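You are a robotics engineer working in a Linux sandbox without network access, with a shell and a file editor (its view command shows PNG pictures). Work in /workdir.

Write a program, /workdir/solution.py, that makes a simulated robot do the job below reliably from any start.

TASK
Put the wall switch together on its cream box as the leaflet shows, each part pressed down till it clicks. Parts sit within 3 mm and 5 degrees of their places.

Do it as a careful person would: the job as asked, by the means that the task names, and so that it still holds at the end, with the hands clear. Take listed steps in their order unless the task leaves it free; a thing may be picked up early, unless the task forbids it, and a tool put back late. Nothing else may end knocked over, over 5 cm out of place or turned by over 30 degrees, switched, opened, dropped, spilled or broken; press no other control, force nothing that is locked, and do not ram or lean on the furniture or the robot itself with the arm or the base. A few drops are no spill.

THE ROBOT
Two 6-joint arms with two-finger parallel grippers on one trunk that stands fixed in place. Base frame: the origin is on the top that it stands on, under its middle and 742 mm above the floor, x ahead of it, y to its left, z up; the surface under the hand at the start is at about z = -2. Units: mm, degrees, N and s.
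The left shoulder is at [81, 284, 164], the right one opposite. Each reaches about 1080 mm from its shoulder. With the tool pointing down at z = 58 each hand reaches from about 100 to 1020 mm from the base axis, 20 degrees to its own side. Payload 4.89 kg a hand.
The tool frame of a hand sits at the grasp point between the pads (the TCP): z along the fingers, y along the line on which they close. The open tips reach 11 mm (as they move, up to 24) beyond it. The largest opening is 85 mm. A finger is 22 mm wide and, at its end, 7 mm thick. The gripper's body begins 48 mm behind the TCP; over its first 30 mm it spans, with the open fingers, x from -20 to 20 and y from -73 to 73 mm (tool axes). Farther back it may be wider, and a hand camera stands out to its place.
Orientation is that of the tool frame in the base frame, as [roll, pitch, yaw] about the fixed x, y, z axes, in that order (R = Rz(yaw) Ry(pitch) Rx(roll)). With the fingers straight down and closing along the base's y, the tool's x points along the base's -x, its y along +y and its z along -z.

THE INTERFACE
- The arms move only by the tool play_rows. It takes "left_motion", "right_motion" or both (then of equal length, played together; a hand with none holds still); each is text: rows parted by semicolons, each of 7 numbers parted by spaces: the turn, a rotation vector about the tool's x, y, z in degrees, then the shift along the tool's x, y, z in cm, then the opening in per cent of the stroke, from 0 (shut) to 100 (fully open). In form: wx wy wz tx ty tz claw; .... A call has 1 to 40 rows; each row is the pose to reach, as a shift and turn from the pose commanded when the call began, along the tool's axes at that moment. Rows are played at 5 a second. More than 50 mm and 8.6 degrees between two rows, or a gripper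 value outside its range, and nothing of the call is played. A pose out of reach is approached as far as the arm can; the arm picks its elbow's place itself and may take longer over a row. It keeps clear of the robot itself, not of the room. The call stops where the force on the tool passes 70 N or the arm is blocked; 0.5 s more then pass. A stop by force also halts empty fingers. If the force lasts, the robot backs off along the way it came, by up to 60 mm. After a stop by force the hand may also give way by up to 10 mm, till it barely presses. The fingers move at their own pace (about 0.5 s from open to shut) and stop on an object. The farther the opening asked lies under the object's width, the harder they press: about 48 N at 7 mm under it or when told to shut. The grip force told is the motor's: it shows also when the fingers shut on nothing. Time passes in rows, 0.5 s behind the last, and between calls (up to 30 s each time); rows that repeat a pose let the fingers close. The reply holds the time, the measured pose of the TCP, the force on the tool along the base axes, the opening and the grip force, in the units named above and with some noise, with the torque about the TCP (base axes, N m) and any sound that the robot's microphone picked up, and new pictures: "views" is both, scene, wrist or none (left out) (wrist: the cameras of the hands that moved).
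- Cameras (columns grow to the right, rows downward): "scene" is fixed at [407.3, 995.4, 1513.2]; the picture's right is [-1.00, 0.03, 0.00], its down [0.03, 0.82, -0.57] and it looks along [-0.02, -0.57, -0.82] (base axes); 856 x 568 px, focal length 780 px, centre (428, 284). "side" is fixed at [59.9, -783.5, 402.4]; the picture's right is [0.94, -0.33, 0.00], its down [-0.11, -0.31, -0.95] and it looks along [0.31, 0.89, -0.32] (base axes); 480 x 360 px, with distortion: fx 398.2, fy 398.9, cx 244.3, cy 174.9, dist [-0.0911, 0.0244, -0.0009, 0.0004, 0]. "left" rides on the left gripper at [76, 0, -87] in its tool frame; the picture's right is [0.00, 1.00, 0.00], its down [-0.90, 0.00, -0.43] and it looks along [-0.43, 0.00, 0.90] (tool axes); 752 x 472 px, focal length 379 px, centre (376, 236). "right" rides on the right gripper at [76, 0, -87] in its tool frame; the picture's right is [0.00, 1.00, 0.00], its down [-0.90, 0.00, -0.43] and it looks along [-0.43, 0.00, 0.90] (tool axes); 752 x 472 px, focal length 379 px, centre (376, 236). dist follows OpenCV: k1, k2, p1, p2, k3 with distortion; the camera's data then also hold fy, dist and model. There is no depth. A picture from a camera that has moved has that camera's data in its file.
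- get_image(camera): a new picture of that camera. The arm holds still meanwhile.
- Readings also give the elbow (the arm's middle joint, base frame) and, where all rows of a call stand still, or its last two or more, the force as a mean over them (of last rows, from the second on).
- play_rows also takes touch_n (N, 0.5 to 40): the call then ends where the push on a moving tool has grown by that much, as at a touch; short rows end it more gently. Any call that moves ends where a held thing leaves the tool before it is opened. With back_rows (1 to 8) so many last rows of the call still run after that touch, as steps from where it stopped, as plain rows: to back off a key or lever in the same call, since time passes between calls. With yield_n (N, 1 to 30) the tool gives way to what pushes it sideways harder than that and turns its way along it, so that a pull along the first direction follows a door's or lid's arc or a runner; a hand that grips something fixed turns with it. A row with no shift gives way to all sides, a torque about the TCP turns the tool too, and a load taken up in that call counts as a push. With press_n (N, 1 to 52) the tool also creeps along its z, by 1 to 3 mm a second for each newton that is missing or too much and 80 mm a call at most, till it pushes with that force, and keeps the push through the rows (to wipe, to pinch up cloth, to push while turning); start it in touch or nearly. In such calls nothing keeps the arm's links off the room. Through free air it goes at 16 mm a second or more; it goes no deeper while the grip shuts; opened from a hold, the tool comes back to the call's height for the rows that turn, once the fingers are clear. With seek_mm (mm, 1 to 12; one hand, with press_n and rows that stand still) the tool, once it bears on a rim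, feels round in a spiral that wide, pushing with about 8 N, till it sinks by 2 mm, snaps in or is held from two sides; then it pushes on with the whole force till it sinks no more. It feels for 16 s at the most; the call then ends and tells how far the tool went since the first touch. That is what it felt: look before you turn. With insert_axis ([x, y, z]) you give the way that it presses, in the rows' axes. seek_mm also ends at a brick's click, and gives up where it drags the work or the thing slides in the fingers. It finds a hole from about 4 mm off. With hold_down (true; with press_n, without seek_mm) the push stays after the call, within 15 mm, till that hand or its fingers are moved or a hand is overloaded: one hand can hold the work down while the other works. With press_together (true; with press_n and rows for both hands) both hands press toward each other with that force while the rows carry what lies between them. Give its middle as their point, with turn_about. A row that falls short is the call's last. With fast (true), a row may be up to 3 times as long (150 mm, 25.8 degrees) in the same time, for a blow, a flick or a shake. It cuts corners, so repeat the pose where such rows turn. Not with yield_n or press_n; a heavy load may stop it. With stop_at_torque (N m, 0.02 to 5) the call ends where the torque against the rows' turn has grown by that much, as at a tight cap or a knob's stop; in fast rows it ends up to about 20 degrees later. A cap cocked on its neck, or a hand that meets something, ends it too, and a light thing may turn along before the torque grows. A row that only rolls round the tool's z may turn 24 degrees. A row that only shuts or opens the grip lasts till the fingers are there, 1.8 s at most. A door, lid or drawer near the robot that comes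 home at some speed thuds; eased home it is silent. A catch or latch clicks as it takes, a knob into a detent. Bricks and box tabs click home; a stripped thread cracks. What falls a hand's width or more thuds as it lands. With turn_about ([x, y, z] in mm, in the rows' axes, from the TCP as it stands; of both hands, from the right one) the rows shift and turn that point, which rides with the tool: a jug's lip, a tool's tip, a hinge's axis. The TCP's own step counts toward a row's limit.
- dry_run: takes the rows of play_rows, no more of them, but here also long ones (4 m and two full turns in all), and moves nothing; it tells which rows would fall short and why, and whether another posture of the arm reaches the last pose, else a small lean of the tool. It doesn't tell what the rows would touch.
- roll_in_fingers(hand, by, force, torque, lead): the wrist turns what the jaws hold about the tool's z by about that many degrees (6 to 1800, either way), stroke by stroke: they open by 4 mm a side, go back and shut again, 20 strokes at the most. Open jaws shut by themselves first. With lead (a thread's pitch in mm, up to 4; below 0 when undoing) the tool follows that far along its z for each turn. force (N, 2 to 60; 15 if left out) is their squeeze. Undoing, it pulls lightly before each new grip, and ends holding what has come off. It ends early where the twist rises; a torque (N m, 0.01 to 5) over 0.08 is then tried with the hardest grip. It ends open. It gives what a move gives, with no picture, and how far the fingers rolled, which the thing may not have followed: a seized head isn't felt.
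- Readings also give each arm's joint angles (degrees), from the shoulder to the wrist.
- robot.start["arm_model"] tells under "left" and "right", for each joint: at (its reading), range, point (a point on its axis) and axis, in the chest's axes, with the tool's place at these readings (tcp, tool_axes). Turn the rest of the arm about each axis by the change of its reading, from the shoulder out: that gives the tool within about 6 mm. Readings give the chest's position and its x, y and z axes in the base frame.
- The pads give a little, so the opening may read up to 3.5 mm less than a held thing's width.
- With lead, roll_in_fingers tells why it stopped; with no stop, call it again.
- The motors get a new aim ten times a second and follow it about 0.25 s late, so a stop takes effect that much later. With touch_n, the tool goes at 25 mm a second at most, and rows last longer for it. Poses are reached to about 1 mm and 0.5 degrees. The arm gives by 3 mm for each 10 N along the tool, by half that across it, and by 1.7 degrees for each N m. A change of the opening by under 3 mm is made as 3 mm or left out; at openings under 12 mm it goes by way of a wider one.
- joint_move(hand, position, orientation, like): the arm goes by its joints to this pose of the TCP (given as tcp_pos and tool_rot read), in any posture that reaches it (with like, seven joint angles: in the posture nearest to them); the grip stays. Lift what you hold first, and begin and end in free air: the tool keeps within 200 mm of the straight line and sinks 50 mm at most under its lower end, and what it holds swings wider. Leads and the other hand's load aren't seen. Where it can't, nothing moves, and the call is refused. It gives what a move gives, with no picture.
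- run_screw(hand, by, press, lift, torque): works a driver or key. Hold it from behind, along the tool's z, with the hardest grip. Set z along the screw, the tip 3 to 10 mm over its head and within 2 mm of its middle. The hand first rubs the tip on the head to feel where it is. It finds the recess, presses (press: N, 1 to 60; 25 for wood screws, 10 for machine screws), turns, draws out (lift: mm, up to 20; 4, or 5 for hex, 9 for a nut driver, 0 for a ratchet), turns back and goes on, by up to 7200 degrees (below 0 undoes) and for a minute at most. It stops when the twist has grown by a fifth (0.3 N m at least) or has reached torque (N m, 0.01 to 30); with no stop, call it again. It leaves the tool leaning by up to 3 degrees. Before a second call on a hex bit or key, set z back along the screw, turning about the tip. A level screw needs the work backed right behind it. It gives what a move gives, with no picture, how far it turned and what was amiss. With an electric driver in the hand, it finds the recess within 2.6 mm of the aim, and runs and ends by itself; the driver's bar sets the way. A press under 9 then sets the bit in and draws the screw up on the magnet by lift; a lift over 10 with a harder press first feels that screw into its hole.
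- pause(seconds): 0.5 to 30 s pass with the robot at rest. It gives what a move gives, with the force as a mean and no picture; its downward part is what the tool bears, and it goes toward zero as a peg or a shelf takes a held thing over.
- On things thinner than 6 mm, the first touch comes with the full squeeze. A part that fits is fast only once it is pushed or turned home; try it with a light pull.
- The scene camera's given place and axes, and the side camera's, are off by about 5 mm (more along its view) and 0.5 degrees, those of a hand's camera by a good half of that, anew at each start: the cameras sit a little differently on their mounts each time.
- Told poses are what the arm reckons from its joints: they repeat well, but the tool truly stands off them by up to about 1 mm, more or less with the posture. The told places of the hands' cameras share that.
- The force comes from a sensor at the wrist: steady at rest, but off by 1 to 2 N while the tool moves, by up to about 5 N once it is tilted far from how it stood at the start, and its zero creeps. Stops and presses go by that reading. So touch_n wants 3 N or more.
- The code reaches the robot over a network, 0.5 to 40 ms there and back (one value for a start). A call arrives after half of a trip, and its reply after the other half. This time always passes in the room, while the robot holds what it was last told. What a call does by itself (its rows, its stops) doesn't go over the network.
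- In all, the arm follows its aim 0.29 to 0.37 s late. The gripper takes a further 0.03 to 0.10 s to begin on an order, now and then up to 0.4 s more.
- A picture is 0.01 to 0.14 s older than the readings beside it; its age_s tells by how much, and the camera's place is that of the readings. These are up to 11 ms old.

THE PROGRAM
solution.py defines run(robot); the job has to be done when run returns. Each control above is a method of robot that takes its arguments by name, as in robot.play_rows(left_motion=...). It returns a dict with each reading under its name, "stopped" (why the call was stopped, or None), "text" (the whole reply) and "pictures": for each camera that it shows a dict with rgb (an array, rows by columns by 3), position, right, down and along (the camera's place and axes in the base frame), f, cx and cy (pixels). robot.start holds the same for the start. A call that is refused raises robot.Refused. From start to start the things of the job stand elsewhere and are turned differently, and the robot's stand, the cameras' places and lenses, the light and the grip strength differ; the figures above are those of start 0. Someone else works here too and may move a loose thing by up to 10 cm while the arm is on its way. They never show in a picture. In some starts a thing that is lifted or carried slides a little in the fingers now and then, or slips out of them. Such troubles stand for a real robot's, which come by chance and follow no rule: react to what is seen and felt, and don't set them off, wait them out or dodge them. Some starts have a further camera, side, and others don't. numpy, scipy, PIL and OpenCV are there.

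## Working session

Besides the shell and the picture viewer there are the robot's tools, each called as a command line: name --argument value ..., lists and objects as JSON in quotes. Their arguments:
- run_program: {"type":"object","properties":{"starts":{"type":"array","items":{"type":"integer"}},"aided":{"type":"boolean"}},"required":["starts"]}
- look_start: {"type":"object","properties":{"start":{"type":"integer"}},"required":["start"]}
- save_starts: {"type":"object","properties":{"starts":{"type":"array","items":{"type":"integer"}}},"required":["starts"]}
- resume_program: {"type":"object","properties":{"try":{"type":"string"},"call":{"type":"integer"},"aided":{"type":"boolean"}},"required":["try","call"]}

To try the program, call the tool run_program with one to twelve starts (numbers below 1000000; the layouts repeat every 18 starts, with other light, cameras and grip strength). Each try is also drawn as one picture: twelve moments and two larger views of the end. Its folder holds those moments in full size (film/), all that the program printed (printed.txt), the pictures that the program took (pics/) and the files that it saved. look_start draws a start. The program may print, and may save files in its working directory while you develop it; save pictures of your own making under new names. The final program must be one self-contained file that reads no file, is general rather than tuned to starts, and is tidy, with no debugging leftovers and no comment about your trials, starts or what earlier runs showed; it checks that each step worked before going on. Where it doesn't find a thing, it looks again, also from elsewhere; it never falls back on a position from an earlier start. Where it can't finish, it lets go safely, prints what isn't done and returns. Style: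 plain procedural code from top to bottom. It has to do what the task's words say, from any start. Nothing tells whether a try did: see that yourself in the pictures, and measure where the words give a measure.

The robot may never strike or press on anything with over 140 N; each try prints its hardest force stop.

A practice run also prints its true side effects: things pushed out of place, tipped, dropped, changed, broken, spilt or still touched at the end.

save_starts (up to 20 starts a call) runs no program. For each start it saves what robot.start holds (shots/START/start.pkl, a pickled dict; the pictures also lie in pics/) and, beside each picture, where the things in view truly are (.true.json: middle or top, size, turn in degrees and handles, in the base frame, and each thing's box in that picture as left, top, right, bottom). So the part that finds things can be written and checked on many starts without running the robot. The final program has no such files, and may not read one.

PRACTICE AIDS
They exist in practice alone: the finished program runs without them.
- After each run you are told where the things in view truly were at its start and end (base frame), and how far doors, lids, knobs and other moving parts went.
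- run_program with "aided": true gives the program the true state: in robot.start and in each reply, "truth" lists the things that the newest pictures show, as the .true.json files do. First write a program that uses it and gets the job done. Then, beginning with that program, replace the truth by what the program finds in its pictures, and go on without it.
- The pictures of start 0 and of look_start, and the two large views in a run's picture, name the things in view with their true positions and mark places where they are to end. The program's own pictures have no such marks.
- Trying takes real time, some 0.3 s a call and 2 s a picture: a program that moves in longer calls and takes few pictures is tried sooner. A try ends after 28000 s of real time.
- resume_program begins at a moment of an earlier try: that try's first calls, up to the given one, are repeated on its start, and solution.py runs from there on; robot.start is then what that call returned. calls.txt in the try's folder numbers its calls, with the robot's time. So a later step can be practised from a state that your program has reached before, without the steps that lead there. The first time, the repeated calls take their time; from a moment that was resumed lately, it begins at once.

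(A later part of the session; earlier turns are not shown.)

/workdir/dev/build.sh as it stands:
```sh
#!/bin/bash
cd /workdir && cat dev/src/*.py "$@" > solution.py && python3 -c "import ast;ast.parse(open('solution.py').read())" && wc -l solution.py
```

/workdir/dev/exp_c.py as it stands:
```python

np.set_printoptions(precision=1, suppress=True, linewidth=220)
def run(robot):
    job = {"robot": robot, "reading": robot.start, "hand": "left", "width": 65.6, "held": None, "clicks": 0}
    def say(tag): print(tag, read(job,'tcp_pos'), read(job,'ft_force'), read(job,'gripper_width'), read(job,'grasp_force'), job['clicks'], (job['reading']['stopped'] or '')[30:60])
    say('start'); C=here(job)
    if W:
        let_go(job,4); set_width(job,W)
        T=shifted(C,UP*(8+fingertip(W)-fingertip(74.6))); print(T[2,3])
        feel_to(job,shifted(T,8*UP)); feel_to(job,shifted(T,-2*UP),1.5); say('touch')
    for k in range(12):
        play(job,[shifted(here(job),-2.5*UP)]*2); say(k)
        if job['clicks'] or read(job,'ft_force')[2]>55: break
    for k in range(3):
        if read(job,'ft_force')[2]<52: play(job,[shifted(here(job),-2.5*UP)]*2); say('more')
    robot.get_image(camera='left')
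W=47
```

```bash
cd /workdir && cat dev/src/50_vision.py dev/src/60_finding.py
```

```text
# ---------------------------------------------------------------- seeing

# How well a brightness, relative to the bench round it, suits each colour of plastic.
TONES = {"white": ((-0.7, -0.2, 0.2), (0, 0.5, 1)),
         "grey": ((-1.0, -0.45, 0.12, 0.42), (0.2, 1, 1, 0)),
         "black": ((-0.35, 0.25), (1, 0))}


def ramp(values, zero, one):
    return np.clip((values - zero) / (one - zero), 0, 1)


def smooth(image, sigma):
    return cv2.GaussianBlur(image, (0, 0), sigma)


def pixels(view, points):
    """Where points, given in the camera's frame, lie in its picture."""
    return points[..., :2] / np.maximum(points[..., 2:], 1) * view["f"] + view["centre"]


def sample(image, spots):
    """The image's values at a two-dimensional array of spots; zero outside it."""
    return cv2.remap(image, spots.astype(np.float32), None, cv2.INTER_LINEAR)


def chroma(rgb):
    light = np.log(smooth(rgb.astype(np.float32), 1.0) + 6)
    return light[..., ::2] - light[..., 1:2]


def strokes(image):
    """Thin edges, each pixel holding its strength times the cosine and sine of twice its direction."""
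    along_x, along_y = (cv2.Sobel(image, -1, dx, 1 - dx, scale=1 / 8) for dx in (1, 0))
    xx, yy, xy = (np.einsum("ijk,ijk->ij", a, b) for a, b in ((along_x,) * 2, (along_y,) * 2, (along_x, along_y)))
    strength, twice = np.sqrt(np.hypot(xx - yy, 2 * xy)), np.arctan2(2 * xy, xx - yy)
    spots = np.dstack(np.meshgrid(*(np.arange(size, dtype=np.float32) for size in strength.shape[::-1])))
    across = np.dstack([np.cos(twice / 2), np.sin(twice / 2)])
    crest = (strength >= sample(strength, spots + across)) & (strength > sample(strength, spots - across))
    return -np.dstack([np.cos(twice), np.sin(twice)]) * (crest * ramp(strength, 0.02, 0.08))[..., None]


def plain_view(picture, mount):
    """A picture prepared for matching edges."""
    axes = Rotation.from_matrix(np.column_stack([picture[axis] for axis in ("right", "down", "along")]))
    image = smooth(picture["rgb"].astype(np.float32), 0.6)
    return {"place": pose(axes.as_matrix(), picture["position"]) @ mount, "f": np.float32(picture["f"]),
            "centre": np.float32([picture["cx"] - 0.5, picture["cy"] - 0.5]), "image": image,
            "strokes": strokes(np.log(image + 25)), "free": np.ones(image.shape[:2], np.uint8)}


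def learn_colours(pictures):
    """The hues that one camera gives to colourless things, the board and the bench, and the board's darkness."""
    hues = np.vstack([chroma(picture["rgb"])[::6, ::6].reshape(-1, 2) for picture in pictures])
    light = np.log(np.concatenate([picture["rgb"][::6, ::6, 1].ravel() for picture in pictures]) + 15.0)
    centres = np.array([(-0.03, 0.0), (-0.36, 0.0), np.percentile(hues, (70, 30), axis=0).diagonal()])
    for _ in range(6):
        nearest = norm(hues[:, None] - centres, axis=2).argmin(1)
        centres = np.array([np.median(hues[nearest == k], axis=0) if (nearest == k).any() else centres[k]
                            for k in range(3)])
    darker = np.median(light[nearest == 2]) - np.median(light[nearest == 1]) if (nearest == 1).any() else 0.4
    return centres, darker


def add_colours(view, picture, centres, darker):
    """Adds maps of what is teal, what is colourless, and how bright each spot is for the light it lies in."""
    shares = (chroma(picture["rgb"]) - np.float32(centres[0])) @ np.float32(inv(centres[1:] - centres[0]))
    teal, wood = ramp(shares[..., 0], 0.35, 0.6), ramp(shares[..., 1], 0.2, 0.4)
    light = np.log(view["image"][..., 1] + 15)
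    bench = teal + ramp(shares[..., 1], 0.6, 0.8)
    sums = np.dstack([bench * (light + np.float32(darker) * (teal - 0.5)), bench])
    sums = smooth(cv2.resize(sums, None, fx=1 / 8, fy=1 / 8, interpolation=cv2.INTER_AREA), 5)
    sums += 0.01 * sums.mean((0, 1)) + 1e-9
    view.update(teal=teal, colourless=(1 - teal) * (1 - wood),
                tone=light - cv2.resize(sums[..., 0] / sums[..., 1], light.shape[::-1]))


def colour_map(view, colour):
    if colour in TONES:
        return view["colourless"] * np.interp(view["tone"], *TONES[colour]).astype(np.float32)
    return view[colour] if colour else np.zeros(view["free"].shape, np.float32)


def hulls(place, blocks):
    """Cuboids as clouds of points in the base frame."""
    return [apply(place, block_skin(corners, 40)) for corners in blocks]


def without(views, clouds, margin=1):
    """The views with all that these convex clouds of points cover taken out of account."""
    result = []
    for view in views:
        free, to_camera = view["free"].copy(), inv(view["place"])
        for cloud in clouds:
            points = apply(to_camera, cloud)
            points = points[points[:, 2] > 15]
            if len(points) > 2:
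                hull = cv2.convexHull(np.rint(pixels(view, points)).astype(np.int32))
                cv2.fillConvexPoly(free, hull, 0)
                cv2.polylines(free, [hull], True, 0, 2 * margin + 1)
        result.append({**view, "free": free})
    return result


def layered(views, colour, blur):
    """The views, each with an image that holds its edges and one colour, blurred, and what is in sight."""
    result = []
    for view in views:
        edges = smooth(view["strokes"], blur) * np.float32(2.5 * blur)
        edges /= np.maximum(1, np.hypot(edges[..., :1], edges[..., 1:]))
        free = view["free"].astype(np.float32)
        layers = np.dstack([edges, smooth(colour_map(view, colour), blur / 2), free]) * free[..., None]
        result.append({**view, "layers": layers})
    return result


def in_sight(shape, view, seen):
    """Which of these poses, given in the camera's frame, put the thing at least partly into the picture."""
    middle = seen[:, :3, :3] @ shape["middle"] + seen[:, :3, 3]
    return (np.abs(middle[:, :2]) < middle[:, 2:] * view["centre"] / view["f"] + shape["radius"]).all(1)


def rate(shape, views, places, whole=False):
    """How well the layered views show a thing at each pose, from 0 to 1; with whole, most of it must be in sight."""
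    hits, weights = np.zeros((2, len(places), 3))
    share = np.zeros(len(places))
    edges = shape["splits"][1]
    for view in views:
        seen = (inv(view["place"]) @ places).astype(np.float32)
        rows = np.flatnonzero(in_sight(shape, view, seen))
        if not len(rows):
            continue
        turns, shifts = seen[rows, :3, :3].transpose(0, 2, 1), seen[rows, :3, 3]
        eyes = -np.einsum("nij,nj->ni", turns, shifts) - shape["middle"]
        points, along = shape["samples"] @ turns + shifts[:, None], shape["along"] @ turns
        values = sample(view["layers"], pixels(view, points))
        weight = shape["counts"][np.argmax(eyes @ DIRECTIONS.T, axis=1)] * values[..., 3]
        depthward = along[..., 2] / np.maximum(points[:, :edges, 2], 1)
        x, y = (along[..., k] - points[:, :edges, k] * depthward for k in (0, 1))
        length = np.hypot(x, y) + 1e-6
        found = values[..., 2]
        found[:, :edges] = (values[:, :edges, 0] * (x * x - y * y) + values[:, :edges, 1] * 2 * x * y) / length ** 2
        weight[:, :edges] *= length
        hits[rows] += np.add.reduceat(found * weight, shape["splits"], axis=1)
        weights[rows] += np.add.reduceat(weight, shape["splits"], axis=1)
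        share[rows] = np.maximum(share[rows], values[..., 3].mean(1))
    on_edge, inside, rim = (hits / (weights + 0.15 * np.add.reduceat(shape["counts"].mean(0), shape["splits"]))).T
    scores = 0.6 * on_edge + 0.4 * (inside - rim) if shape["colour"] else on_edge
    return scores * ramp(share, 0.1, 0.7) if whole else scores


def nudged(places, steps):
    """Poses turned about their own origins by the first three numbers of a step and shifted by the rest."""
    result = np.array(np.broadcast_to(places, (len(steps), 4, 4)))
    result[:, :3, :3] = Rotation.from_rotvec(steps[:, :3], degrees=True).as_matrix() @ result[:, :3, :3]
    result[:, :3, 3] += steps[:, 3:]
    return result


def nearest_edges(view, spots, across, reach):
    """How far along across the nearest clear edge lies from each spot, and how clear it is."""
    offsets = np.arange(-reach - 1, reach + 1.01, 0.5)
    track = spots[:, None] + offsets[:, None] * across[:, None]
    profile = sum(sample(view["image"], track + k * across[:, None, ::-1] * (1, -1)) for k in (-1.5, 0, 1.5)) / 3
    slope = norm(profile[:, 2:] - profile[:, :-2], axis=2) / (profile.mean((1, 2))[:, None] + 25)
    before, here, after, offsets = slope[:, :-2], slope[:, 1:-1], slope[:, 2:], offsets[2:-2]
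    merit = (here > before) * (here >= after) * np.minimum(here, 0.25) ** 0.7 * np.exp(-1.4 * (offsets / reach) ** 2)
    best = np.arange(len(spots)), merit.argmax(1)
    between = (before[best] - after[best]) / np.minimum(before[best] - 2 * here[best] + after[best], -1e-6)
    return offsets[best[1]] + np.clip(between, -1, 1) / 4, (merit[best] > 0) * ramp(here[best], 0.025, 0.1)


def fit(shape, views, place, spread, reaches=(5, 4, 3, 2, 2)):
    """Draws a pose onto the edges in the views; spread tells how freely it may turn and shift."""
    total, start = np.zeros(6), place
    firmness = np.maximum(spread, 1e-3) ** -2.0
    for reach in reaches:
        rows = []
        for view in views:
            seen = inv(view["place"]) @ place
            points = apply(seen, shape["edges"][:, 0])
            shown = np.flatnonzero(sample(view["free"], pixels(view, points)[None])[0] * (points[:, 2] > 15))
            own = shape["edges"][shown, 0]
            shown = shown[~ray_hits(own, inv(seen)[:3, 3] - own, shape["blocks"], -0.6)]
            if len(shown) < 5:
                continue
            points = points[shown]
            spots = pixels(view, points)
            along = pixels(view, points + shape["edges"][shown, 1] @ seen[:3, :3].T) - spots
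            across = along[:, ::-1] * (1, -1) / (norm(along, axis=1, keepdims=True) + 1e-9)
            depthward = -np.sum(across * points[:, :2], axis=1) / points[:, 2]
            pull = np.column_stack([across, depthward]) * view["f"] / points[:, 2:] @ view["place"][:3, :3].T
            twist = np.radians(np.cross(shape["edges"][shown, 0] @ place[:3, :3].T, pull))
            rows.append(np.column_stack([twist, pull, *nearest_edges(view, spots, across, reach)]))
        if not rows:
            break
        rows, step = np.vstack(rows), np.zeros(6)
        effect, offset, clear = rows[:, :6], rows[:, 6], rows[:, 7]
        for share in (0.6, 0.6, 0.25, 0.25, 0.25):
            weight = clear / (1 + ((offset - effect @ step) / (share * reach)) ** 2) ** 2 / 2
            step = np.linalg.solve(effect.T * weight @ effect + np.diag(firmness),
                                   effect.T @ (weight * offset) - firmness * total)
        total += step
        place = nudged(start, total[None])[0]
    return place


def distinct(shape, places, scores, count):
    """The best poses, leaving out those that fill nearly the same room as a better one."""
    chosen, outlines = [], np.zeros((0, len(shape["corners"]), 3))
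    for place in places[np.argsort(-scores)[:20 * count]]:
        twins = [apply(place @ yawed(angle), shape["corners"]) for angle in (0, 180)]
        if all((np.abs(outlines - twin).max((1, 2)) > 3).all() for twin in twins):
            chosen.append(place)
            outlines = np.vstack([outlines, twins[:1]])
        if len(chosen) == count:
            break
    return np.array(chosen)


def search(shape, views, starts, spread, blur=3.0, count=40, whole=False):
    """The pose near any of the starts at which the views show a thing best, and how well they do."""
    random, spread, places = np.random.default_rng(0), np.array(spread, float), np.array(starts)
    views = [view for view in views if in_sight(shape, view, inv(view["place"]) @ places).any()]
    coarse, fine = layered(views, shape["colour"], blur), layered(views, shape["colour"], 1.0)
    places = distinct(shape, places, rate(shape, coarse, places, whole), count)
    for scale in (1, 1, 0.6, 0.35):
        steps = random.normal(size=(len(places), 30, 6)) * spread * scale
        steps[:, 0] = 0
        trials = nudged(np.repeat(places, 30, axis=0), steps.reshape(-1, 6))
        scores = rate(shape, coarse, trials, whole).reshape(-1, 30)
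        places, scores = trials[30 * np.arange(len(places)) + scores.argmax(1)], scores.max(1)
    places = np.array([fit(shape, views, place, spread) for place in distinct(shape, places, scores, count // 5 + 1)])
    best = places[rate(shape, fine, places, whole).argmax()]
    places = np.array([fit(shape, views, best, spread, (2, 2))]
                      + [fit(shape, views, place, spread) for place in nudged(best, random.normal(size=(4, 6)) * spread / 2)])
    scores = rate(shape, fine, places, whole)
    return places[scores.argmax()], scores.max()


def find_mount(pictures, tool):
    """How a camera truly sits against its told place, from where it sees the pads of its open fingers."""
    views = [plain_view(picture, np.eye(4)) for picture in pictures]
    face, tip = OPEN / 2, 10.4
    pad = np.array([[(-11, 0, -30), (-11, 0, -4)], [(-7, 0, 0), (7, 0, 0)], [(11, 1, -3.3), (11, 6, -3.3)],
                    [(11, 6.43, -36), (11, 6.43, -4)], [(11, 1.31, -36), (11, 1.31, -4)],
                    [(11, 2, -37.6), (11, 6.5, -37.6)]]) + (0, face, tip)
    lines = apply(inv(views[-1]["place"]) @ tool, np.vstack([pad, pad * (1, -1, 1)]))
    shifts = grid(*[np.arange(-12.5, 12.6, 1.25)] * 3)
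    place, score = search(make_shape(None, [block(1, 1, -9, -8)], lines),
                          [{**view, "place": np.eye(4)} for view in views],
                          [pose(at=shift) for shift in shifts], (0.25, 0.25, 0.25, 0.7, 0.7, 0.7))
    return inv(place), score


# ---------------------------------------------------------------- finding the things

# The ways each part may come to rest, as turns from upright; the likelier ones are named more often.
MODULE_RESTS = [(0, 0, 0)] * 2 + [(0, 90, 0)] * 4 + [(90, 0, 0), (180, 0, 0)]
RESTS = {"cover": [(0, 0, 0)], "frame": [(0, 0, 0)], "outlet": MODULE_RESTS, "mechanism": MODULE_RESTS,
         "rocker": [(0, 0, 0)] * 3 + [(0, 35, 0), (25, 0, 0), (0, 90, 0), (180, 0, 0)]}
SURE = 0.5


def link_cloud(start, end, radius):
    """Points round a link of an arm."""
    return (np.linspace(start, end, 8)[:, None] + (radius + 4) * DIRECTIONS[::8]).reshape(-1, 3)


def make_view(job, hand, reading):
    """A hand camera's picture, calibrated, with its colours sorted and the robot itself blanked out."""
    picture = reading["pictures"][hand]
    view = plain_view(picture, job["mount"][hand])
    add_colours(view, picture, *job["colours"][hand])
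    clouds = hulls(tool_pose(reading, hand), hand_blocks(reading[hand + "_gripper_width"])[:-4])
    clouds += [cloud for place, blocks in STAND for cloud in hulls(place, blocks)]
    clouds += [link_cloud(*link) for arm in HANDS for link in arm_forward(arm, joints_of(reading, arm))[1]]
    return without([view], clouds)[0]


def clouds_of(things):
    return [cloud for kind, place in things for cloud in hulls(place, SHAPES[kind]["blocks"])]


def fixed_clouds(board, leaflet):
    """The nest round the box, and the leaflet with the stand behind it."""
    stand = apply(leaflet @ pose((-60, 0, 0)), block_skin(block(424, 200, -6, 0, y=100), 40))
    return hulls(board, SHAPES["board"]["blocks"][1:5]) + [np.vstack(clouds_of([("leaflet", leaflet)]) + [stand])]


def scattered(place, spread, count):
    """Poses spread evenly, by so much either way, round one."""
    return nudged(place, np.random.default_rng(0).uniform(-1, 1, (count, 6)) * spread)


def find_board(views):
    starts = scattered(yawed(-90, (220, -20, 3)), (0, 0, 28, 100, 190, 8), 12000)
    rough = search(SHAPES["board"], views, starts, (0, 0, 1, 4, 8, 3), 8)[0]
    return search(SHAPES["board"], views, scattered(rough, (0, 0, 1, 4, 20, 6), 2000), (0, 0, 0.3, 2, 2, 2))


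def find_leaflet(job, views):
    foot = yawed(-90, (370, -20, job["bench"] + 5.5)) @ pose((60, 0, 0))
    rough = search(SHAPES["leaflet"], views, scattered(foot, (0, 0, 35, 110, 220, 0), 9000), (0, 0, 1, 4, 8, 0), 8)[0]
    return search(SHAPES["leaflet"], views, scattered(rough, (0, 0, 1, 5, 20, 0), 1000), (0, 0, 0.3, 2, 2, 0))


def darkness(views, place, marks, beside):
    """How much darker marks on a part's face are than points beside them; None if no view shows them."""
    found = []
    for view in views:
        seen = inv(view["place"]) @ place
        eye = inv(seen)[:3, 3] - marks[0]
        where = pixels(view, apply(seen, [marks, beside]))
        if eye[2] > 0.45 * norm(eye) and sample(view["free"], where).all():
            dark, light = sample(view["image"], where)[..., 0].mean(1)
            found.append(np.log((light + 10) / (dark + 10)))
    return max(found, key=abs) if found else None


def right_way_round(kind, views, place):
    """Settles by a part's marks what its outline leaves open: the outlet's side, the rocker's face."""
    if kind == "outlet":
        middle_hole = grid((1.9, 2.5), (-0.6, 0.6), [19.5])
        if (darkness(views, place, middle_hole, middle_hole * (-1, 1, 1)) or 0) < 0:
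            return place @ yawed(180)
    if kind == "rocker":
        faces = [place, place @ pose((180, 0, 0), (0, 0, 5))]
        upper, lower = sorted(faces, key=lambda face: -face[2, 2])
        dashes = darkness(views, upper, grid((-2, 0, 2), (-16, 16), [6.5]), grid((-2, 0, 2), (-13, 13), [6.5]))
        return place if dashes is None else upper if dashes > 0.035 else lower
    return place


def small_steps(kind):
    """A spread of turns and shifts that move a part's corners by a couple of mm."""
    return np.array([150 / SHAPES[kind]["radius"]] * 3 + [2] * 3)


def hunt(job, kind, views, last_seen=None):
    """The pose anywhere on the bench at which the views best show a part of this kind, and how well they do."""
    shape, random, count = SHAPES[kind], np.random.default_rng(0), 6000
    xs, ys = np.arange(-20, 560, 3), np.arange(-600, 600, 3)
    spots = grid(xs, ys, [job["bench"] + 20])
    sums = np.zeros((len(xs), len(ys), 2), np.float32)
    for view in views:
        where = pixels(view, apply(inv(view["place"]), spots)).reshape(len(xs), len(ys), 2)
        sums += sample(np.dstack([colour_map(view, shape["colour"]) * view["free"], view["free"]]), where)
    likely = smooth(sums[..., 0] / (sums[..., 1] + 0.3), shape["radius"] / 9).ravel().astype(float) ** 3 + 1e-12
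    rests = np.array([pose(turn) for turn in RESTS[kind]])[random.integers(len(RESTS[kind]), size=count)]
    starts = nudged(rests, random.normal(size=(count, 6)) * (1.3, 1.3, 0, 0, 0, 0) * small_steps(kind))
    starts = nudged(starts, random.uniform(-180, 180, (count, 6)) * (0, 0, 1, 0, 0, 0))
    starts[:, :2, 3] = spots[random.choice(len(spots), count, p=likely / likely.sum()), :2]
    starts[:, 2, 3] = job["bench"] + random.uniform(0, 9, count) - (starts[:, 2, :3] @ shape["corners"].T).min(1)
    if last_seen is not None:
        starts = np.concatenate([starts, [last_seen], scattered(last_seen, 1.5 * small_steps(kind), 500)])
    place, score = search(shape, views, starts, small_steps(kind), 3 if last_seen is None else 4, whole=True)
    return right_way_round(kind, views, place), score
```

```bash
cd /workdir && cat dev/src/70_planning.py
```

```text
# ---------------------------------------------------------------- planning

# Where each part can be gripped: the axis that the fingers close along, and the piece between them.
# A part is put in by the first of its grips; the others serve to turn it or to fetch it out of a tight spot.
GRIPS = {"frame": [(0, block(25.4, 34, -7.5, 7.5))],
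         "mechanism": [(1, block(22, 45, -4, 16)), (0, block(22, 45, -4, 16)), (2, block(19, 38, -16, 16))],
         "outlet": [(1, block(22, 45, -7.8, 19.5)), (0, block(22, 45, -7.8, 19.5)), (2, block(19, 38, -19.5, 19.5))],
         "rocker": [(1, block(22, 44.8, -0.5, 6.5)), (0, block(22, 44.8, -0.5, 6.5))],
         "cover": [(1, block(104, 74.6, -6, 6.5))] + [(1, block(56, 14.4, -1.5, 6.5, y=30 * s)) for s in SIDES]}
DEPTHS = {"frame": (9, 6), "mechanism": (8, 12, 16, 20), "outlet": (8, 12, 16, 20), "rocker": (4, 5.5, 8, 12),
          "cover": (5, 8)}


def make_solids(bodies, links=()):
    """Cuboids and round links, packed for measuring distances."""
    rows = [(apply(place, (low + high) / 2), place[:3, :3], (high - low) / 2, 0)
            for place, blocks in bodies for low, high in np.array(blocks, float)]
    rows += [((start + end) / 2, np.linalg.svd([end - start])[2].T, (norm(end - start) / 2, 0, 0), radius)
             for start, end, radius in links]
    return [np.array(column, float) for column in zip(*rows)]


def distances(solids, points):
    """The signed distance of each solid from each point."""
    centres, turns, halves, radii = solids
    beyond = np.abs((points - centres[:, None]) @ turns) - halves[:, None]
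    return norm(np.maximum(beyond, 0), axis=2) + np.minimum(beyond.max(2), 0) - radii[:, None]


def touches(solids, points, margin):
    """Whether any of the points comes within margin of a solid."""
    middle = points.mean(0, keepdims=True)
    near = distances(solids, middle)[:, 0] < norm(points - middle, axis=1).max() + margin
    return near.any() and distances([column[near] for column in solids], points).min() < margin


def built(job):
    """The box and the parts that sit in it."""
    return [("box", job["box"])] + [(kind, job["box"] @ seat) for kind, seat in job["done"]]


def surroundings(job, other_joints, hand, leaving_out=None):
    """All that one arm must keep clear of. Until the things are found, it keeps well above them."""
    bodies = STAND + [(np.eye(4), [block(600, 3000, 740, 1500, x=680)]
                       + [block(1500, 500, -50, 290, y=890 * s) for s in SIDES])]
    if job["box"] is None:
        bodies += [(np.eye(4), [block(3000, 3000, -50, 110), block(600, 3000, 0, 270, x=640)])]
    else:
        things = [("board", job["board"]), ("leaflet", job["leaflet"])] + built(job)
        things += [(part["kind"], part["place"]) for part in job["loose"] if part is not leaving_out]
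        bodies += [(place, SHAPES[kind]["blocks"]) for kind, place in things]
        bodies += [(np.eye(4), [block(3000, 3000, -200, job["bench"])]),
                   (job["leaflet"], [block(420, 220, -170, 0, y=110)])]
    parked, links = arm_forward(OTHER[hand], other_joints)
    return make_solids(bodies + [(parked, [block(165, 150, -150, 25, x=24)])], links)


@functools.lru_cache(maxsize=None)
def hand_points(width):
    """Points on the hand in groups, each with the room it gets beyond that asked for the fingertips."""
    blocks = hand_blocks(width)
    groups = [(blocks[0:8:2], 3.5, 0), (blocks[1:8:2], 3.5, 0), (blocks[8:-5], 10, 2), (blocks[-5:], 14, 5)]
    return [(np.vstack([block_skin(corners, spacing) for corners in group]), extra) for group, spacing, extra in groups]


def hand_clear(solids, tool, width, margin):
    return not any(touches(solids, apply(tool, points), margin + extra) for points, extra in hand_points(round(width)))


def posture(job, hand, tool):
    """The joint angles for a tool pose, unless the robot has turned down a posture like it."""
    joints = arm_inverse(hand, tool)
    if joints is None or any(np.abs(joints - refused).max() < 10 for refused in job["refused"][hand]):
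        return None
    return joints


def is_clear(job, solids, hand, tool, width, margin, load=None):
    """Whether the arm can stand at this pose, with the points of load in its hand, and touch nothing."""
    joints = posture(job, hand, tool)
    if joints is None or not hand_clear(solids, tool, width, margin):
        return False
    links = arm_forward(hand, joints)[1]
    own = make_solids([], links[:5])
    if load is not None and any(touches(group, apply(tool, load), margin) for group in (solids, own)):
        return False
    return hand_clear(own, tool, width, 0) and not any(
        touches(solids, np.linspace(start, end, 8), radius + 8) for start, end, radius in links[3:])


@functools.lru_cache(maxsize=None)
def grasps_of(kind):
    """Ways to hold a part: the tool's pose in the part's frame, the width, the area held, and if fit to put it in."""
    result = []
    for number, (axis, corners) in enumerate(GRIPS[kind]):
        low, high = np.array(corners, float)
        face = grid(*[[0] if k == axis else np.arange(0.25, high[k] - low[k], 0.5) - (high[k] - low[k]) / 2
                      for k in range(3)])
        closing, width = np.eye(3)[axis], high[axis] - low[axis]
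        asides = (0, -10, 10, -22, 22, -36, 36) if kind == "cover" else (0, -4, 4, -9, 9, -15, 15)
        for angle, depth, aside in itertools.product(range(0, 360, 10), DEPTHS[kind], asides):
            ahead = pose(closing * angle)[:3, :3] @ ((1, 0, 0) if axis == 2 else -UP)
            across = np.cross(closing, ahead)
            tips = ahead * ((face @ ahead).min() - 0.25 + depth) + across * aside
            area = 0.25 * np.sum(((face - tips) @ ahead < 0) & (np.abs((face - tips) @ across) < 10))
            if area >= 60:
                tool = pose(np.column_stack([across, closing, ahead]), (low + high) / 2 + tips - ahead * fingertip(width))
                final = number == 0 and angle == 0 and depth <= 12 and abs(aside) <= asides[2]
                flaw = 4000 / area + abs(aside) * (3 if final else 0.5) + 25 * bool(number)
                result += [{"tool": tool @ yawed(turn), "width": width, "flaw": flaw, "final": final} for turn in (0, 180)]
    return result


def lean_of(tool):
    return angle_between(tool[:3, 2], -UP)


def strain(joints, before):
    """How awkward a posture is, and how far from the one before."""
    return (max(0, joints[2] - 145) + max(0, abs(joints[4] - 90) - 50) + max(0, abs(joints[5]) - 150)
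            + np.abs(joints - before).max() / 12)


def backed_off(tool, by):
    """A pose above a grasp, reached by sliding in the plane of the pads."""
    way = UP - tool[:3, 1] * tool[2, 1]
    return shifted(tool, by * way / norm(way))


def can_reach_in(job, solids, hand, tool, width, margin):
    """Whether open fingers can get from above to a grasp, or away from it."""
    return all(is_clear(job, solids, hand, backed_off(tool, by), width, margin) for by in (0, 55, 7, 16, 30))


def picks(job, part, place, gap, final, rest=None):
    """The ways to pick a part up at place, best first; with rest, those that also let it be laid down that way."""
    options = []
    for grasp in grasps_of(part["kind"]):
        tool = place @ grasp["tool"]
        leans = np.array([lean_of(tool), 0 if rest is None else lean_of(rest @ grasp["tool"])])
        if leans.max() < 64 and (grasp["final"] or not final):
            for hand in HANDS:
                joints = posture(job, hand, tool)
                if joints is not None:
                    cost = grasp["flaw"] + np.sum(leans ** 2) / 40 + strain(joints, joints_of(job["reading"], hand))
                    options.append((cost + 8 * (hand != job["hand"]), hand, grasp))
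    others = {hand: surroundings(job, PARKED, hand, part) for hand in HANDS}
    itself = make_solids([(place, SHAPES[part["kind"]]["blocks"])])
    for _, hand, grasp in sorted(options, key=lambda option: option[0]):
        tool, opening = place @ grasp["tool"], min(OPEN, grasp["width"] + 2 * gap)
        if (hand_clear(others[hand], tool, grasp["width"], gap / 3) and hand_clear(itself, tool, opening, 1.5)
                and can_reach_in(job, others[hand], hand, tool, opening, gap / 3)):
            yield {**grasp, "hand": hand, "opening": opening}


def seat_for(job, part, hold, seat):
    """The pose of a part in its seat, whichever way round this hold can put it there; else None."""
    hand, solids = hold["hand"], surroundings(job, PARKED, hold["hand"], part)
    options = []
    for turn in (0,) if part["kind"] == "outlet" else (0, 180):
        place = job["box"] @ seat @ yawed(turn)
        tool = shifted(place @ hold["tool"], 2 * UP)
        if can_reach_in(job, solids, hand, tool, min(OPEN, hold["width"] + 8), 0):
            options.append((strain(posture(job, hand, tool), joints_of(job["reading"], hand)), turn))
    return seat @ yawed(min(options)[1]) if options else None


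def free_places(job, part, rest):
    """Poses on open, level ground where a part can be laid down in this attitude."""
    corners = apply(rest, SHAPES[part["kind"]]["corners"])
    spots = grid(np.arange(90, 440, 15), np.arange(-360, 361, 15), [job["bench"] + 4])
    off_board = (np.abs(apply(inv(job["board"]), spots)[:, :2]) - (345, 55)).max(1)
    size = np.abs(corners[:, :2]).max()
    solids = surroundings(job, PARKED, "left", part)
    walls = [column[solids[2][:, 0] < 340] for column in solids]
    room = distances(walls, spots + 8 * UP).min(0) - size
    cost = norm(spots - part["place"][:3, 3], axis=1) / 8 + np.maximum(0, 55 - room)
    cost[(room < 22) | ((off_board > -27) & (off_board < size + 10))] = np.inf
    spots[:, 2] = job["bench"] + 8 * (off_board < 0) - corners[:, 2].min()
    result = []
    while np.isfinite(cost.min()) and len(result) < 250:
        best = cost.argmin()
        result += [(cost[best], yawed(yaw, spots[best]) @ rest) for yaw in range(0, 360, 20)]
        cost[norm(spots - spots[best], axis=1) < 50] = np.inf
    return result


def lay_downs(job, part, hold, places):
    """Those of the places at which this hold can lay a part down and let go, best first."""
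    hand, solids = hold["hand"], surroundings(job, PARKED, hold["hand"], part)
    opening, before = min(OPEN, hold["width"] + 12), arm_inverse(hand, part["place"] @ hold["tool"])
    options = []
    for cost, place in places:
        joints = posture(job, hand, place @ hold["tool"])
        if joints is not None:
            options.append((cost + 2 * strain(joints, joints if before is None else before), place))
    for _, place in sorted(options, key=lambda option: option[0])[:60]:
        tool = place @ hold["tool"]
        if hand_clear(solids, tool, hold["width"], 2) and can_reach_in(job, solids, hand, tool, opening, 2):
            yield place


def plan(job, part, place, seat, moves=2, gaps=(6, 3)):
    """How to pick a part up at place, and where to take it: its seat, or else a place from which that gets easier.

    The hold that is returned has the place under "via" if the part has to be laid down first.
    """
    for gap in gaps:
        for hold in picks(job, part, place, gap, True):
            if seat_for(job, part, hold, seat) is not None:
                return hold
    turns = [(0, 0, 0)] + [(0, 90 * s, 0) for s in SIDES if moves > 1 and (0, 90, 0) in RESTS[part["kind"]]]
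    for turn, gap in itertools.product(turns if moves else [], gaps):
        places = free_places(job, part, pose(turn))
        for hold in itertools.islice(picks(job, part, place, gap, False, pose(turn)), 25):
            for via in itertools.islice(lay_downs(job, part, hold, places), 4):
                if plan(job, part, via, seat, 1 if any(turn) else 0, gaps[:1]):
                    return {**hold, "via": via}
    return None
```

resume_program --try "012_start18" --call 335

```text
start 18: the program ran to its end; ended at 490 s after 14 calls; force stops 0; side effects: wsw socket is still touched; wsw plate is still touched; picture: runs/013_start18/film.png
truly, at the start (base frame, mm): support frame middle [296.0, 321.0, 8.0], turned -21.0 degrees; switch mechanism middle [339.0, 81.0, 3.0], turned 1.0 degrees; switch mechanism middle [302.0, 222.0, 11.0], turned -75.0 degrees; slim outlet insert middle [197.0, 208.0, 10.0], turned 176.0 degrees; rocker key middle [288.0, -65.0, 6.0], turned 112.0 degrees; rocker key middle [214.0, -103.0, 6.0], turned -94.0 degrees; cover plate middle [260.0, -251.0, 8.0], turned 14.0 degrees; wall switch leaflet middle [499.0, 81.0, 125.0], turned -87.0 degrees
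truly, at the end (base frame, mm): support frame middle [246.0, 64.0, 31.0], turned -94.0 degrees; switch mechanism middle [247.0, 88.0, 30.0], turned 86.0 degrees; switch mechanism middle [244.0, 40.0, 30.0], turned 86.0 degrees; slim outlet insert middle [246.0, 64.0, 33.0], turned -94.0 degrees; rocker key middle [244.0, 40.0, 48.0], turned 85.0 degrees; rocker key middle [247.0, 88.0, 48.0], turned -94.0 degrees; cover plate middle [246.0, 64.0, 42.0], turned 86.0 degrees; surface box middle [246.0, 64.0, 18.0], turned -94.0 degrees; wall switch board middle [245.0, 65.0, 1.0], turned -94.0 degrees; wall switch leaflet middle [499.0, 81.0, 125.0], turned -87.0 degrees
start [245.0, 64.8, 56.1] [0.6, -0.6, 1.7] 74.1 48.0 0 
70.92349988130803
touch [244.8, 64.7, 71.8] [0.9, 0.8, 0.8] 46.8 0.5 0 the force on the tool changed 
0 [245.0, 64.6, 71.6] [0.4, 1.5, 5.4] 46.8 1.0 0 
1 [245.5, 64.5, 71.2] [-0.1, 2.2, 13.6] 47.2 2.2 0 
2 [245.4, 64.4, 71.0] [-0.1, 1.3, 18.6] 47.6 3.9 0 
3 [245.8, 64.3, 70.9] [-0.7, 2.0, 24.8] 48.0 5.6 0 
4 [246.0, 63.8, 70.4] [-1.2, 1.1, 24.3] 45.6 10.2 1 
more [246.0, 63.7, 70.2] [-3.6, 3.9, 38.7] 45.6 9.9 1 
more [246.1, 63.6, 70.1] [-4.0, 4.9, 43.8] 46.0 11.5 1 
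more [246.3, 63.4, 69.9] [-4.9, 6.0, 49.3] 46.4 13.4 1
```

```bash
cd /workdir && ls runs/013_start18/ runs/013_start18/pics | tail -20; sed -i 's/^W=47/W=0/' dev/exp_c.py; dev/build.sh dev/exp_c.py
```

```text
runs/013_start18/:
calls.txt
film
film.png
pics
printed.txt
solution.py

runs/013_start18/pics:
392_left.json
392_left.png
1347 solution.py
```

resume_program --try "012_start18" --call 335

```text
start 18: the program ran to its end; ended at 481 s after 10 calls; force stops 0; side effects: wsw plate is still touched; picture: runs/014_start18/film.png
truly, at the start (base frame, mm): support frame middle [296.0, 321.0, 8.0], turned -21.0 degrees; switch mechanism middle [339.0, 81.0, 3.0], turned 1.0 degrees; switch mechanism middle [302.0, 222.0, 11.0], turned -75.0 degrees; slim outlet insert middle [197.0, 208.0, 10.0], turned 176.0 degrees; rocker key middle [288.0, -65.0, 6.0], turned 112.0 degrees; rocker key middle [214.0, -103.0, 6.0], turned -94.0 degrees; cover plate middle [260.0, -251.0, 8.0], turned 14.0 degrees; wall switch leaflet middle [499.0, 81.0, 125.0], turned -87.0 degrees
truly, at the end (base frame, mm): switch mechanism middle [244.0, 40.0, 30.0], turned 86.0 degrees; slim outlet insert middle [246.0, 64.0, 33.0], turned -94.0 degrees; rocker key middle [244.0, 40.0, 48.0], turned 85.0 degrees; rocker key middle [247.0, 88.0, 48.0], turned -94.0 degrees; cover plate middle [246.0, 64.0, 42.0], turned 86.0 degrees; surface box middle [246.0, 64.0, 18.0], turned -94.0 degrees; wall switch board middle [245.0, 65.0, 1.0], turned -94.0 degrees; wall switch leaflet middle [499.0, 81.0, 125.0], turned -87.0 degrees
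start [245.0, 64.8, 56.1] [0.6, -0.6, 1.7] 74.1 48.0 0 
0 [245.1, 64.7, 55.9] [-1.1, 1.4, 9.0] 74.1 48.4 0 
1 [245.5, 64.3, 55.8] [-1.6, 1.7, 14.6] 74.1 48.8 0 
2 [245.8, 64.0, 55.8] [-3.8, 3.8, 23.3] 74.1 48.8 0 
3 [245.8, 64.0, 55.8] [-5.5, 2.5, 28.7] 74.1 48.6 0 
4 [245.7, 64.0, 55.5] [-3.4, 3.0, 33.7] 74.1 48.9 0 
5 [245.6, 63.9, 54.1] [-6.5, 7.1, 39.7] 74.1 48.6 1 
more [245.6, 63.9, 53.2] [-7.1, 4.0, 42.7] 74.1 49.2 1 
more [245.4, 63.8, 50.9] [-7.4, 4.3, 42.3] 74.1 48.3 1 
more [245.6, 63.2, 48.3] [-7.9, 4.7, 42.6] 74.1 47.3 1
```

View /workdir/runs/013_start18/film.png

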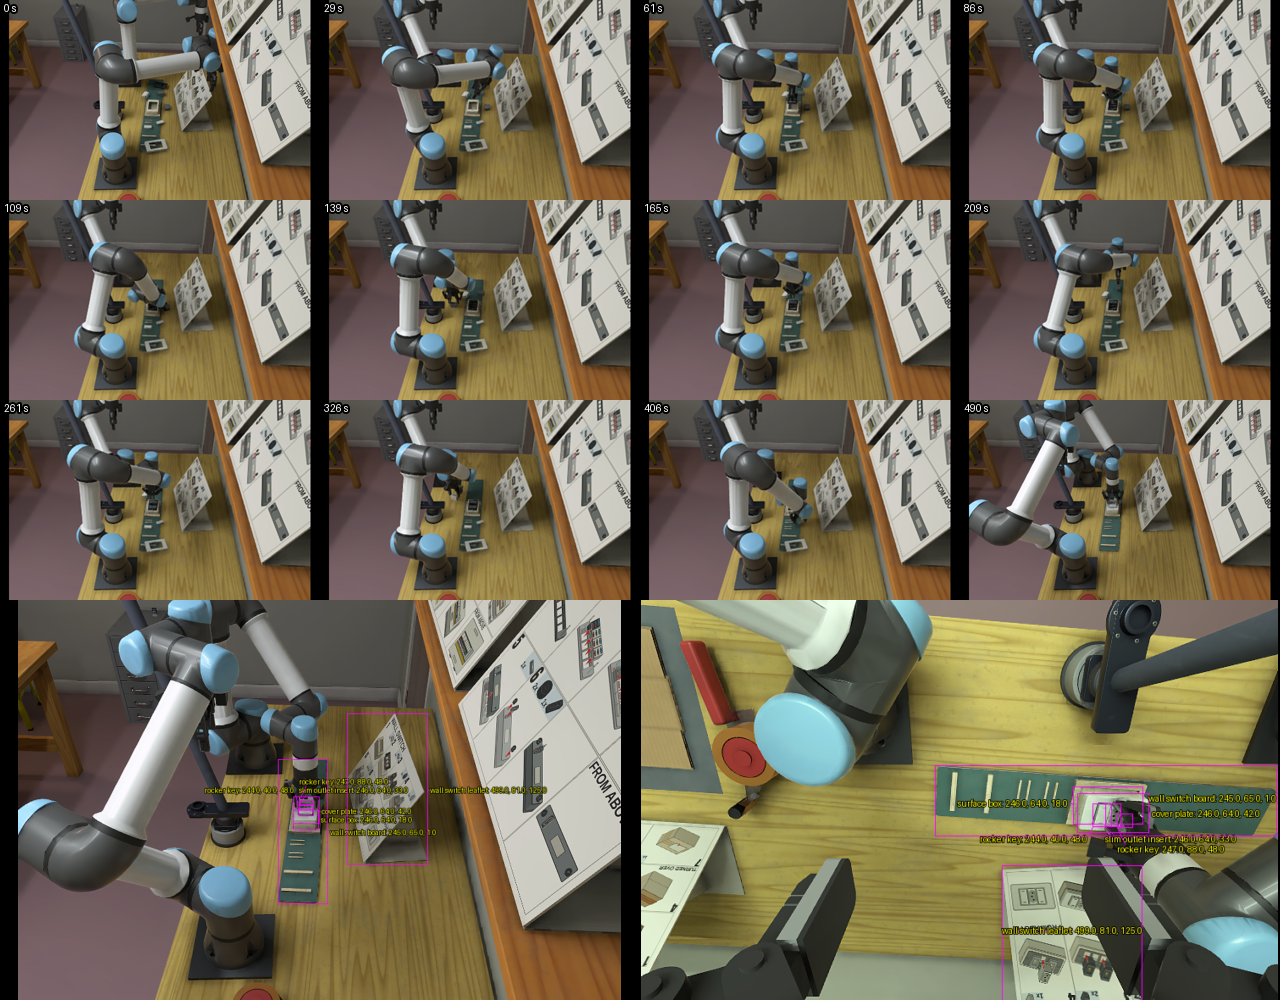

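```bash
cd /workdir; grep -n "PLAN\|FAIL\|HOLD\|PRESS" runs/012_start34/log.txt | cut -c1-200 | head -80
```

```text
35:PLAN frame [125.4 219.5  12.1] y-65.7 t2.1 ('right', np.float64(25.4), np.float64(37.4), 2, array([ 0. ,  0. , 22.4]), 'final') (0.1s)
43:PLAN frame [122.1 220.5  12.8] y-65.6 t0.3 ('right', np.float64(25.4), np.float64(37.4), 0, array([ 0. ,  0. , 22.4]), 'final') (0.0s)
54:HOLD frame shift [0.5 0.1 0.4] turn [ 0.   0.9 -0. ]
60:HOLD frame shift [ 0.2  0.  -0.2] turn [ 0.  0. -0.]
66:PRESS frame held 10 proud 1.7 clicks 0
72:PRESS frame held 26 proud 0.2 clicks 1
75:PLAN mechanism [ 38.9 212.7  13.9] y16.0 t109.7 ('left', np.float64(45.0), np.float64(57.0), 60, array([-15.2,   0. ,  13.5]), '[ 90.  195.   21.1] y20.0 t0.0') (0.6s)
90:PLAN mechanism [180.1 122.6  18.3] y14.9 t88.4 ('left', np.float64(45.0), np.float64(57.0), 38, array([-12.6,   0. ,  16.6]), '[120.  180.   21.1] y20.0 t0.0') (0.2s)
98:PLAN mechanism [179.8 123.3  15.8] y17.1 t88.9 ('left', np.float64(45.0), np.float64(57.0), 39, array([-12.6,   0. ,  16.6]), '[120.  180.   21.1] y20.0 t0.0') (0.3s)
112:PLAN mechanism [119.9 179.8  22.8] y20.2 t0.3 ('right', np.float64(45.0), np.float64(57.0), 0, array([ 0. ,  0. , 29.7]), 'final') (0.1s)
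120:PLAN mechanism [119.1 180.3  20.7] y19.9 t1.4 ('right', np.float64(45.0), np.float64(57.0), 1, array([ 0. ,  0. , 29.7]), 'final') (0.1s)
131:HOLD mechanism shift [-1.1 -0.4 -0.7] turn [ 0.   1.3 -0. ]
137:HOLD mechanism shift [0.1 0.1 0. ] turn [ 0. -0. -0.]
147:PRESS mechanism held 10 proud 0.6 clicks 1
153:PRESS mechanism held 26 proud 0.3 clicks 1
162:PRESS mechanism shut 56 proud -1.0 clicks 2
164:PLAN mechanism [-14.1 261.    8.5] y20.4 t92.9 ('left', np.float64(45.0), np.float64(57.0), 53, array([-13.6,   0. ,  15.9]), '[ 90.  195.   21.1] y40.0 t0.0') (0.3s)
171:PLAN mechanism [-16.4 259.8   7.5] y9.1 t93.9 ('left', np.float64(45.0), np.float64(57.0), 54, array([-13.6,   0. ,  15.9]), '[ 90.  195.   21.1] y40.0 t0.0') (0.3s)
187:PLAN mechanism [ 90.2 194.6  21.4] y40.0 t0.3 ('right', np.float64(45.0), np.float64(57.0), 0, array([ 0. ,  0. , 29.7]), 'final') (0.1s)
195:PLAN mechanism [ 90.7 195.6  20.9] y39.2 t1.6 ('right', np.float64(45.0), np.float64(57.0), 2, array([ 0. ,  0. , 29.7]), 'final') (0.1s)
206:HOLD mechanism shift [-0.3 -0.1  0.6] turn [ 0.   2.9 -0. ]
212:HOLD mechanism shift [0.1 0.2 0.4] turn [ 0.  -0.5 -0. ]
218:PRESS mechanism held 10 proud -0.6 clicks 2
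224:PRESS mechanism held 26 proud -1.6 clicks 3
227:PLAN outlet [208.7  42.2  12.9] y-166.4 t101.7 ('right', np.float64(45.0), np.float64(57.0), 6, array([-14.6,   0. ,   3.3]), '[225.   90.    8.1] y-40.0 t90.0') (5.3s)
234:PLAN outlet [208.7  43.2  14. ] y-168.8 t101.8 ('right', np.float64(45.0), np.float64(57.0), 5, array([-14.6,   0. ,   3.3]), '[225.   90.    8.1] y-40.0 t90.0') (5.5s)
248:PLAN outlet [225.1  90.3   8.2] y-111.6 t89.9 ('right', np.float64(45.0), np.float64(57.0), 40, array([-14.5,   0. ,  18. ]), '[225.   90.   16.6] y100.0 t0.0') (0.3s)
255:PLAN outlet [224.5  90.7   8.7] y-1.4 t89.2 ('right', np.float64(45.0), np.float64(57.0), 39, array([-14.5,   0. ,  18. ]), '[225.   90.   16.6] y100.0 t0.0') (0.3s)
270:PLAN outlet [225.5  90.2  17.4] y100.0 t0.4 ('right', np.float64(45.0), np.float64(57.0), 0, array([ 0. ,  0. , 29.4]), 'final') (0.1s)
277:PLAN outlet [224.8  91.3  16.8] y-80.1 t0.2 ('right', np.float64(45.0), np.float64(57.0), 0, array([ 0. ,  0. , 29.4]), 'final') (0.1s)
288:HOLD outlet shift [ 0.2  0.1 -0.1] turn [-0.  0.  0.]
294:HOLD outlet shift [ 0.1  0.1 -0. ] turn [-0.  -0.1  0. ]
300:PRESS outlet held 10 proud 0.8 clicks 3
305:PRESS outlet held 26 proud -0.2 clicks 4
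308:PLAN rocker [93.5 52.5 11.8] y12.7 t0.8 ('right', np.float64(44.8), np.float64(56.8), 1, array([ 4. ,  0. , 24.2]), 'final') (0.2s)
314:PLAN rocker [93.5 52.5 11.7] y12.8 t1.2 ('right', np.float64(44.8), np.float64(56.8), 9, array([ 3.3,  0. , 21.8]), '[120.   75.   11.6] y20.0 t0.0') (0.2s)
327:PLAN rocker [119.5  75.   11.6] y20.1 t0.2 ('right', np.float64(44.8), np.float64(56.8), 0, array([ 0. ,  0. , 20.2]), 'final') (0.0s)
333:PLAN rocker [118.8  75.6  11.7] y20.5 t0.4 ('right', np.float64(44.8), np.float64(56.8), 0, array([ 0. ,  0. , 20.2]), 'final') (0.0s)
344:HOLD rocker shift [-0.2  0.1  0.3] turn [-0.   1.9  0. ]
350:HOLD rocker shift [0.1 0.1 0. ] turn [-0.   0.1  0. ]
357:PRESS rocker held 10 proud 3.3 clicks 4
363:PRESS rocker held 26 proud -0.5 clicks 5
366:PLAN rocker [ 218.6 -452.7   11.9] y-177.2 t22.9 ('right', np.float64(44.8), np.float64(56.8), 26, array([ 0.6,  0. , 22.5]), '[ 345.  -300.     3.6] y-160.0 t0.0') (0.1s)
372:PLAN rocker [ 218.7 -455.4    6.3] y-177.5 t23.9 ('left', np.float64(22.0), np.float64(34.0), 4, array([  0. , -16.3,  21.5]), '[ 345.  -300.     3.6] y-120.0 t0.0') (0.1s)
373:FAIL pick_up RuntimeError('the right hand finds no way to [ 219. -449.   87.]')
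375:PLAN rocker [ 218.7 -455.4    6.3] y-177.5 t23.9 ('left', np.float64(22.0), np.float64(34.0), 4, array([  0. , -16.3,  21.5]), '[ 345.  -300.     3.6] y-120.0 t0.0') (0.1s)
378:FAIL find_part RuntimeError('the left hand finds no way to [ 218. -452.   86.]')
380:PLAN rocker [ 218.7 -455.4    6.3] y-177.5 t23.9 ('left', np.float64(22.0), np.float64(34.0), 4, array([  0. , -16.3,  21.5]), '[ 345.  -300.     3.6] y-120.0 t0.0') (0.1s)
382:FAIL find_part RuntimeError('the left hand finds no way to [ 217. -452.   86.]')
384:PLAN rocker [ 218.7 -455.4    6.3] y-177.5 t23.9 ('left', np.float64(22.0), np.float64(34.0), 4, array([  0. , -16.3,  21.5]), '[ 345.  -300.     3.6] y-120.0 t0.0') (0.1s)
390:PLAN rocker [ 219.7 -454.     8.8] y-178.6 t25.5 ('left', np.float64(22.0), np.float64(34.0), 6, array([  0. , -20.9,  21.2]), '[ 345.  -300.     3.6] y-120.0 t0.0') (0.2s)
397:FAIL pick_up RuntimeError('the rocker is not in the fingers')
399:PLAN rocker [ 217.9 -453.4   12.1] y-178.5 t25.6 ('left', np.float64(22.0), np.float64(34.0), 6, array([  0. , -20.9,  21.2]), '[ 345.  -300.     3.6] y-120.0 t0.0') (0.1s)
401:FAIL find_part RuntimeError('the left hand finds no way to [ 220. -450.   92.]')
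403:PLAN rocker [ 217.9 -453.4   12.1] y-178.5 t25.6 ('left', np.float64(22.0), np.float64(34.0), 6, array([  0. , -20.9,  21.2]), '[ 345.  -300.     3.6] y-120.0 t0.0') (0.1s)
406:FAIL find_part RuntimeError('the left hand finds no way to [ 220. -451.   92.]')
408:PLAN rocker [ 217.9 -453.4   12.1] y-178.5 t25.6 ('left', np.float64(22.0), np.float64(34.0), 6, array([  0. , -20.9,  21.2]), '[ 345.  -300.     3.6] y-120.0 t0.0') (0.1s)
410:FAIL find_part RuntimeError('the left hand finds no way to [ 221. -452.   92.]')
412:PLAN rocker [ 217.9 -453.4   12.1] y-178.5 t25.6 ('left', np.float64(22.0), np.float64(34.0), 6, array([  0. , -20.9,  21.2]), '[ 345.  -300.     3.6] y-120.0 t0.0') (0.1s)
414:FAIL find_part RuntimeError('the left hand finds no way to [ 221. -453.   92.]')
416:PLAN rocker [ 217.9 -453.4   12.1] y-178.5 t25.6 ('left', np.float64(22.0), np.float64(34.0), 6, array([  0. , -20.9,  21.2]), '[ 345.  -300.     3.6] y-120.0 t0.0') (0.1s)
417:FAIL find_part RuntimeError('the left hand finds no way to [ 221. -453.   92.]')
419:PLAN rocker [ 217.9 -453.4   12.1] y-178.5 t25.6 ('left', np.float64(22.0), np.float64(34.0), 6, array([  0. , -20.9,  21.2]), '[ 345.  -300.     3.6] y-120.0 t0.0') (0.2s)
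420:FAIL find_part RuntimeError('the left hand finds no way to [ 221. -454.   92.]')
422:PLAN rocker [ 217.9 -453.4   12.1] y-178.5 t25.6 ('left', np.float64(22.0), np.float64(34.0), 6, array([  0. , -20.9,  21.2]), '[ 345.  -300.     3.6] y-120.0 t0.0') (0.1s)
423:FAIL find_part RuntimeError('the left hand finds no way to [ 221. -455.   92.]')
425:PLAN rocker [ 217.9 -453.4   12.1] y-178.5 t25.6 ('left', np.float64(22.0), np.float64(34.0), 6, array([  0. , -20.9,  21.2]), '[ 345.  -300.     3.6] y-120.0 t0.0') (0.1s)
426:FAIL find_part RuntimeError('the left hand finds no way to [ 236. -429.   86.]')
```

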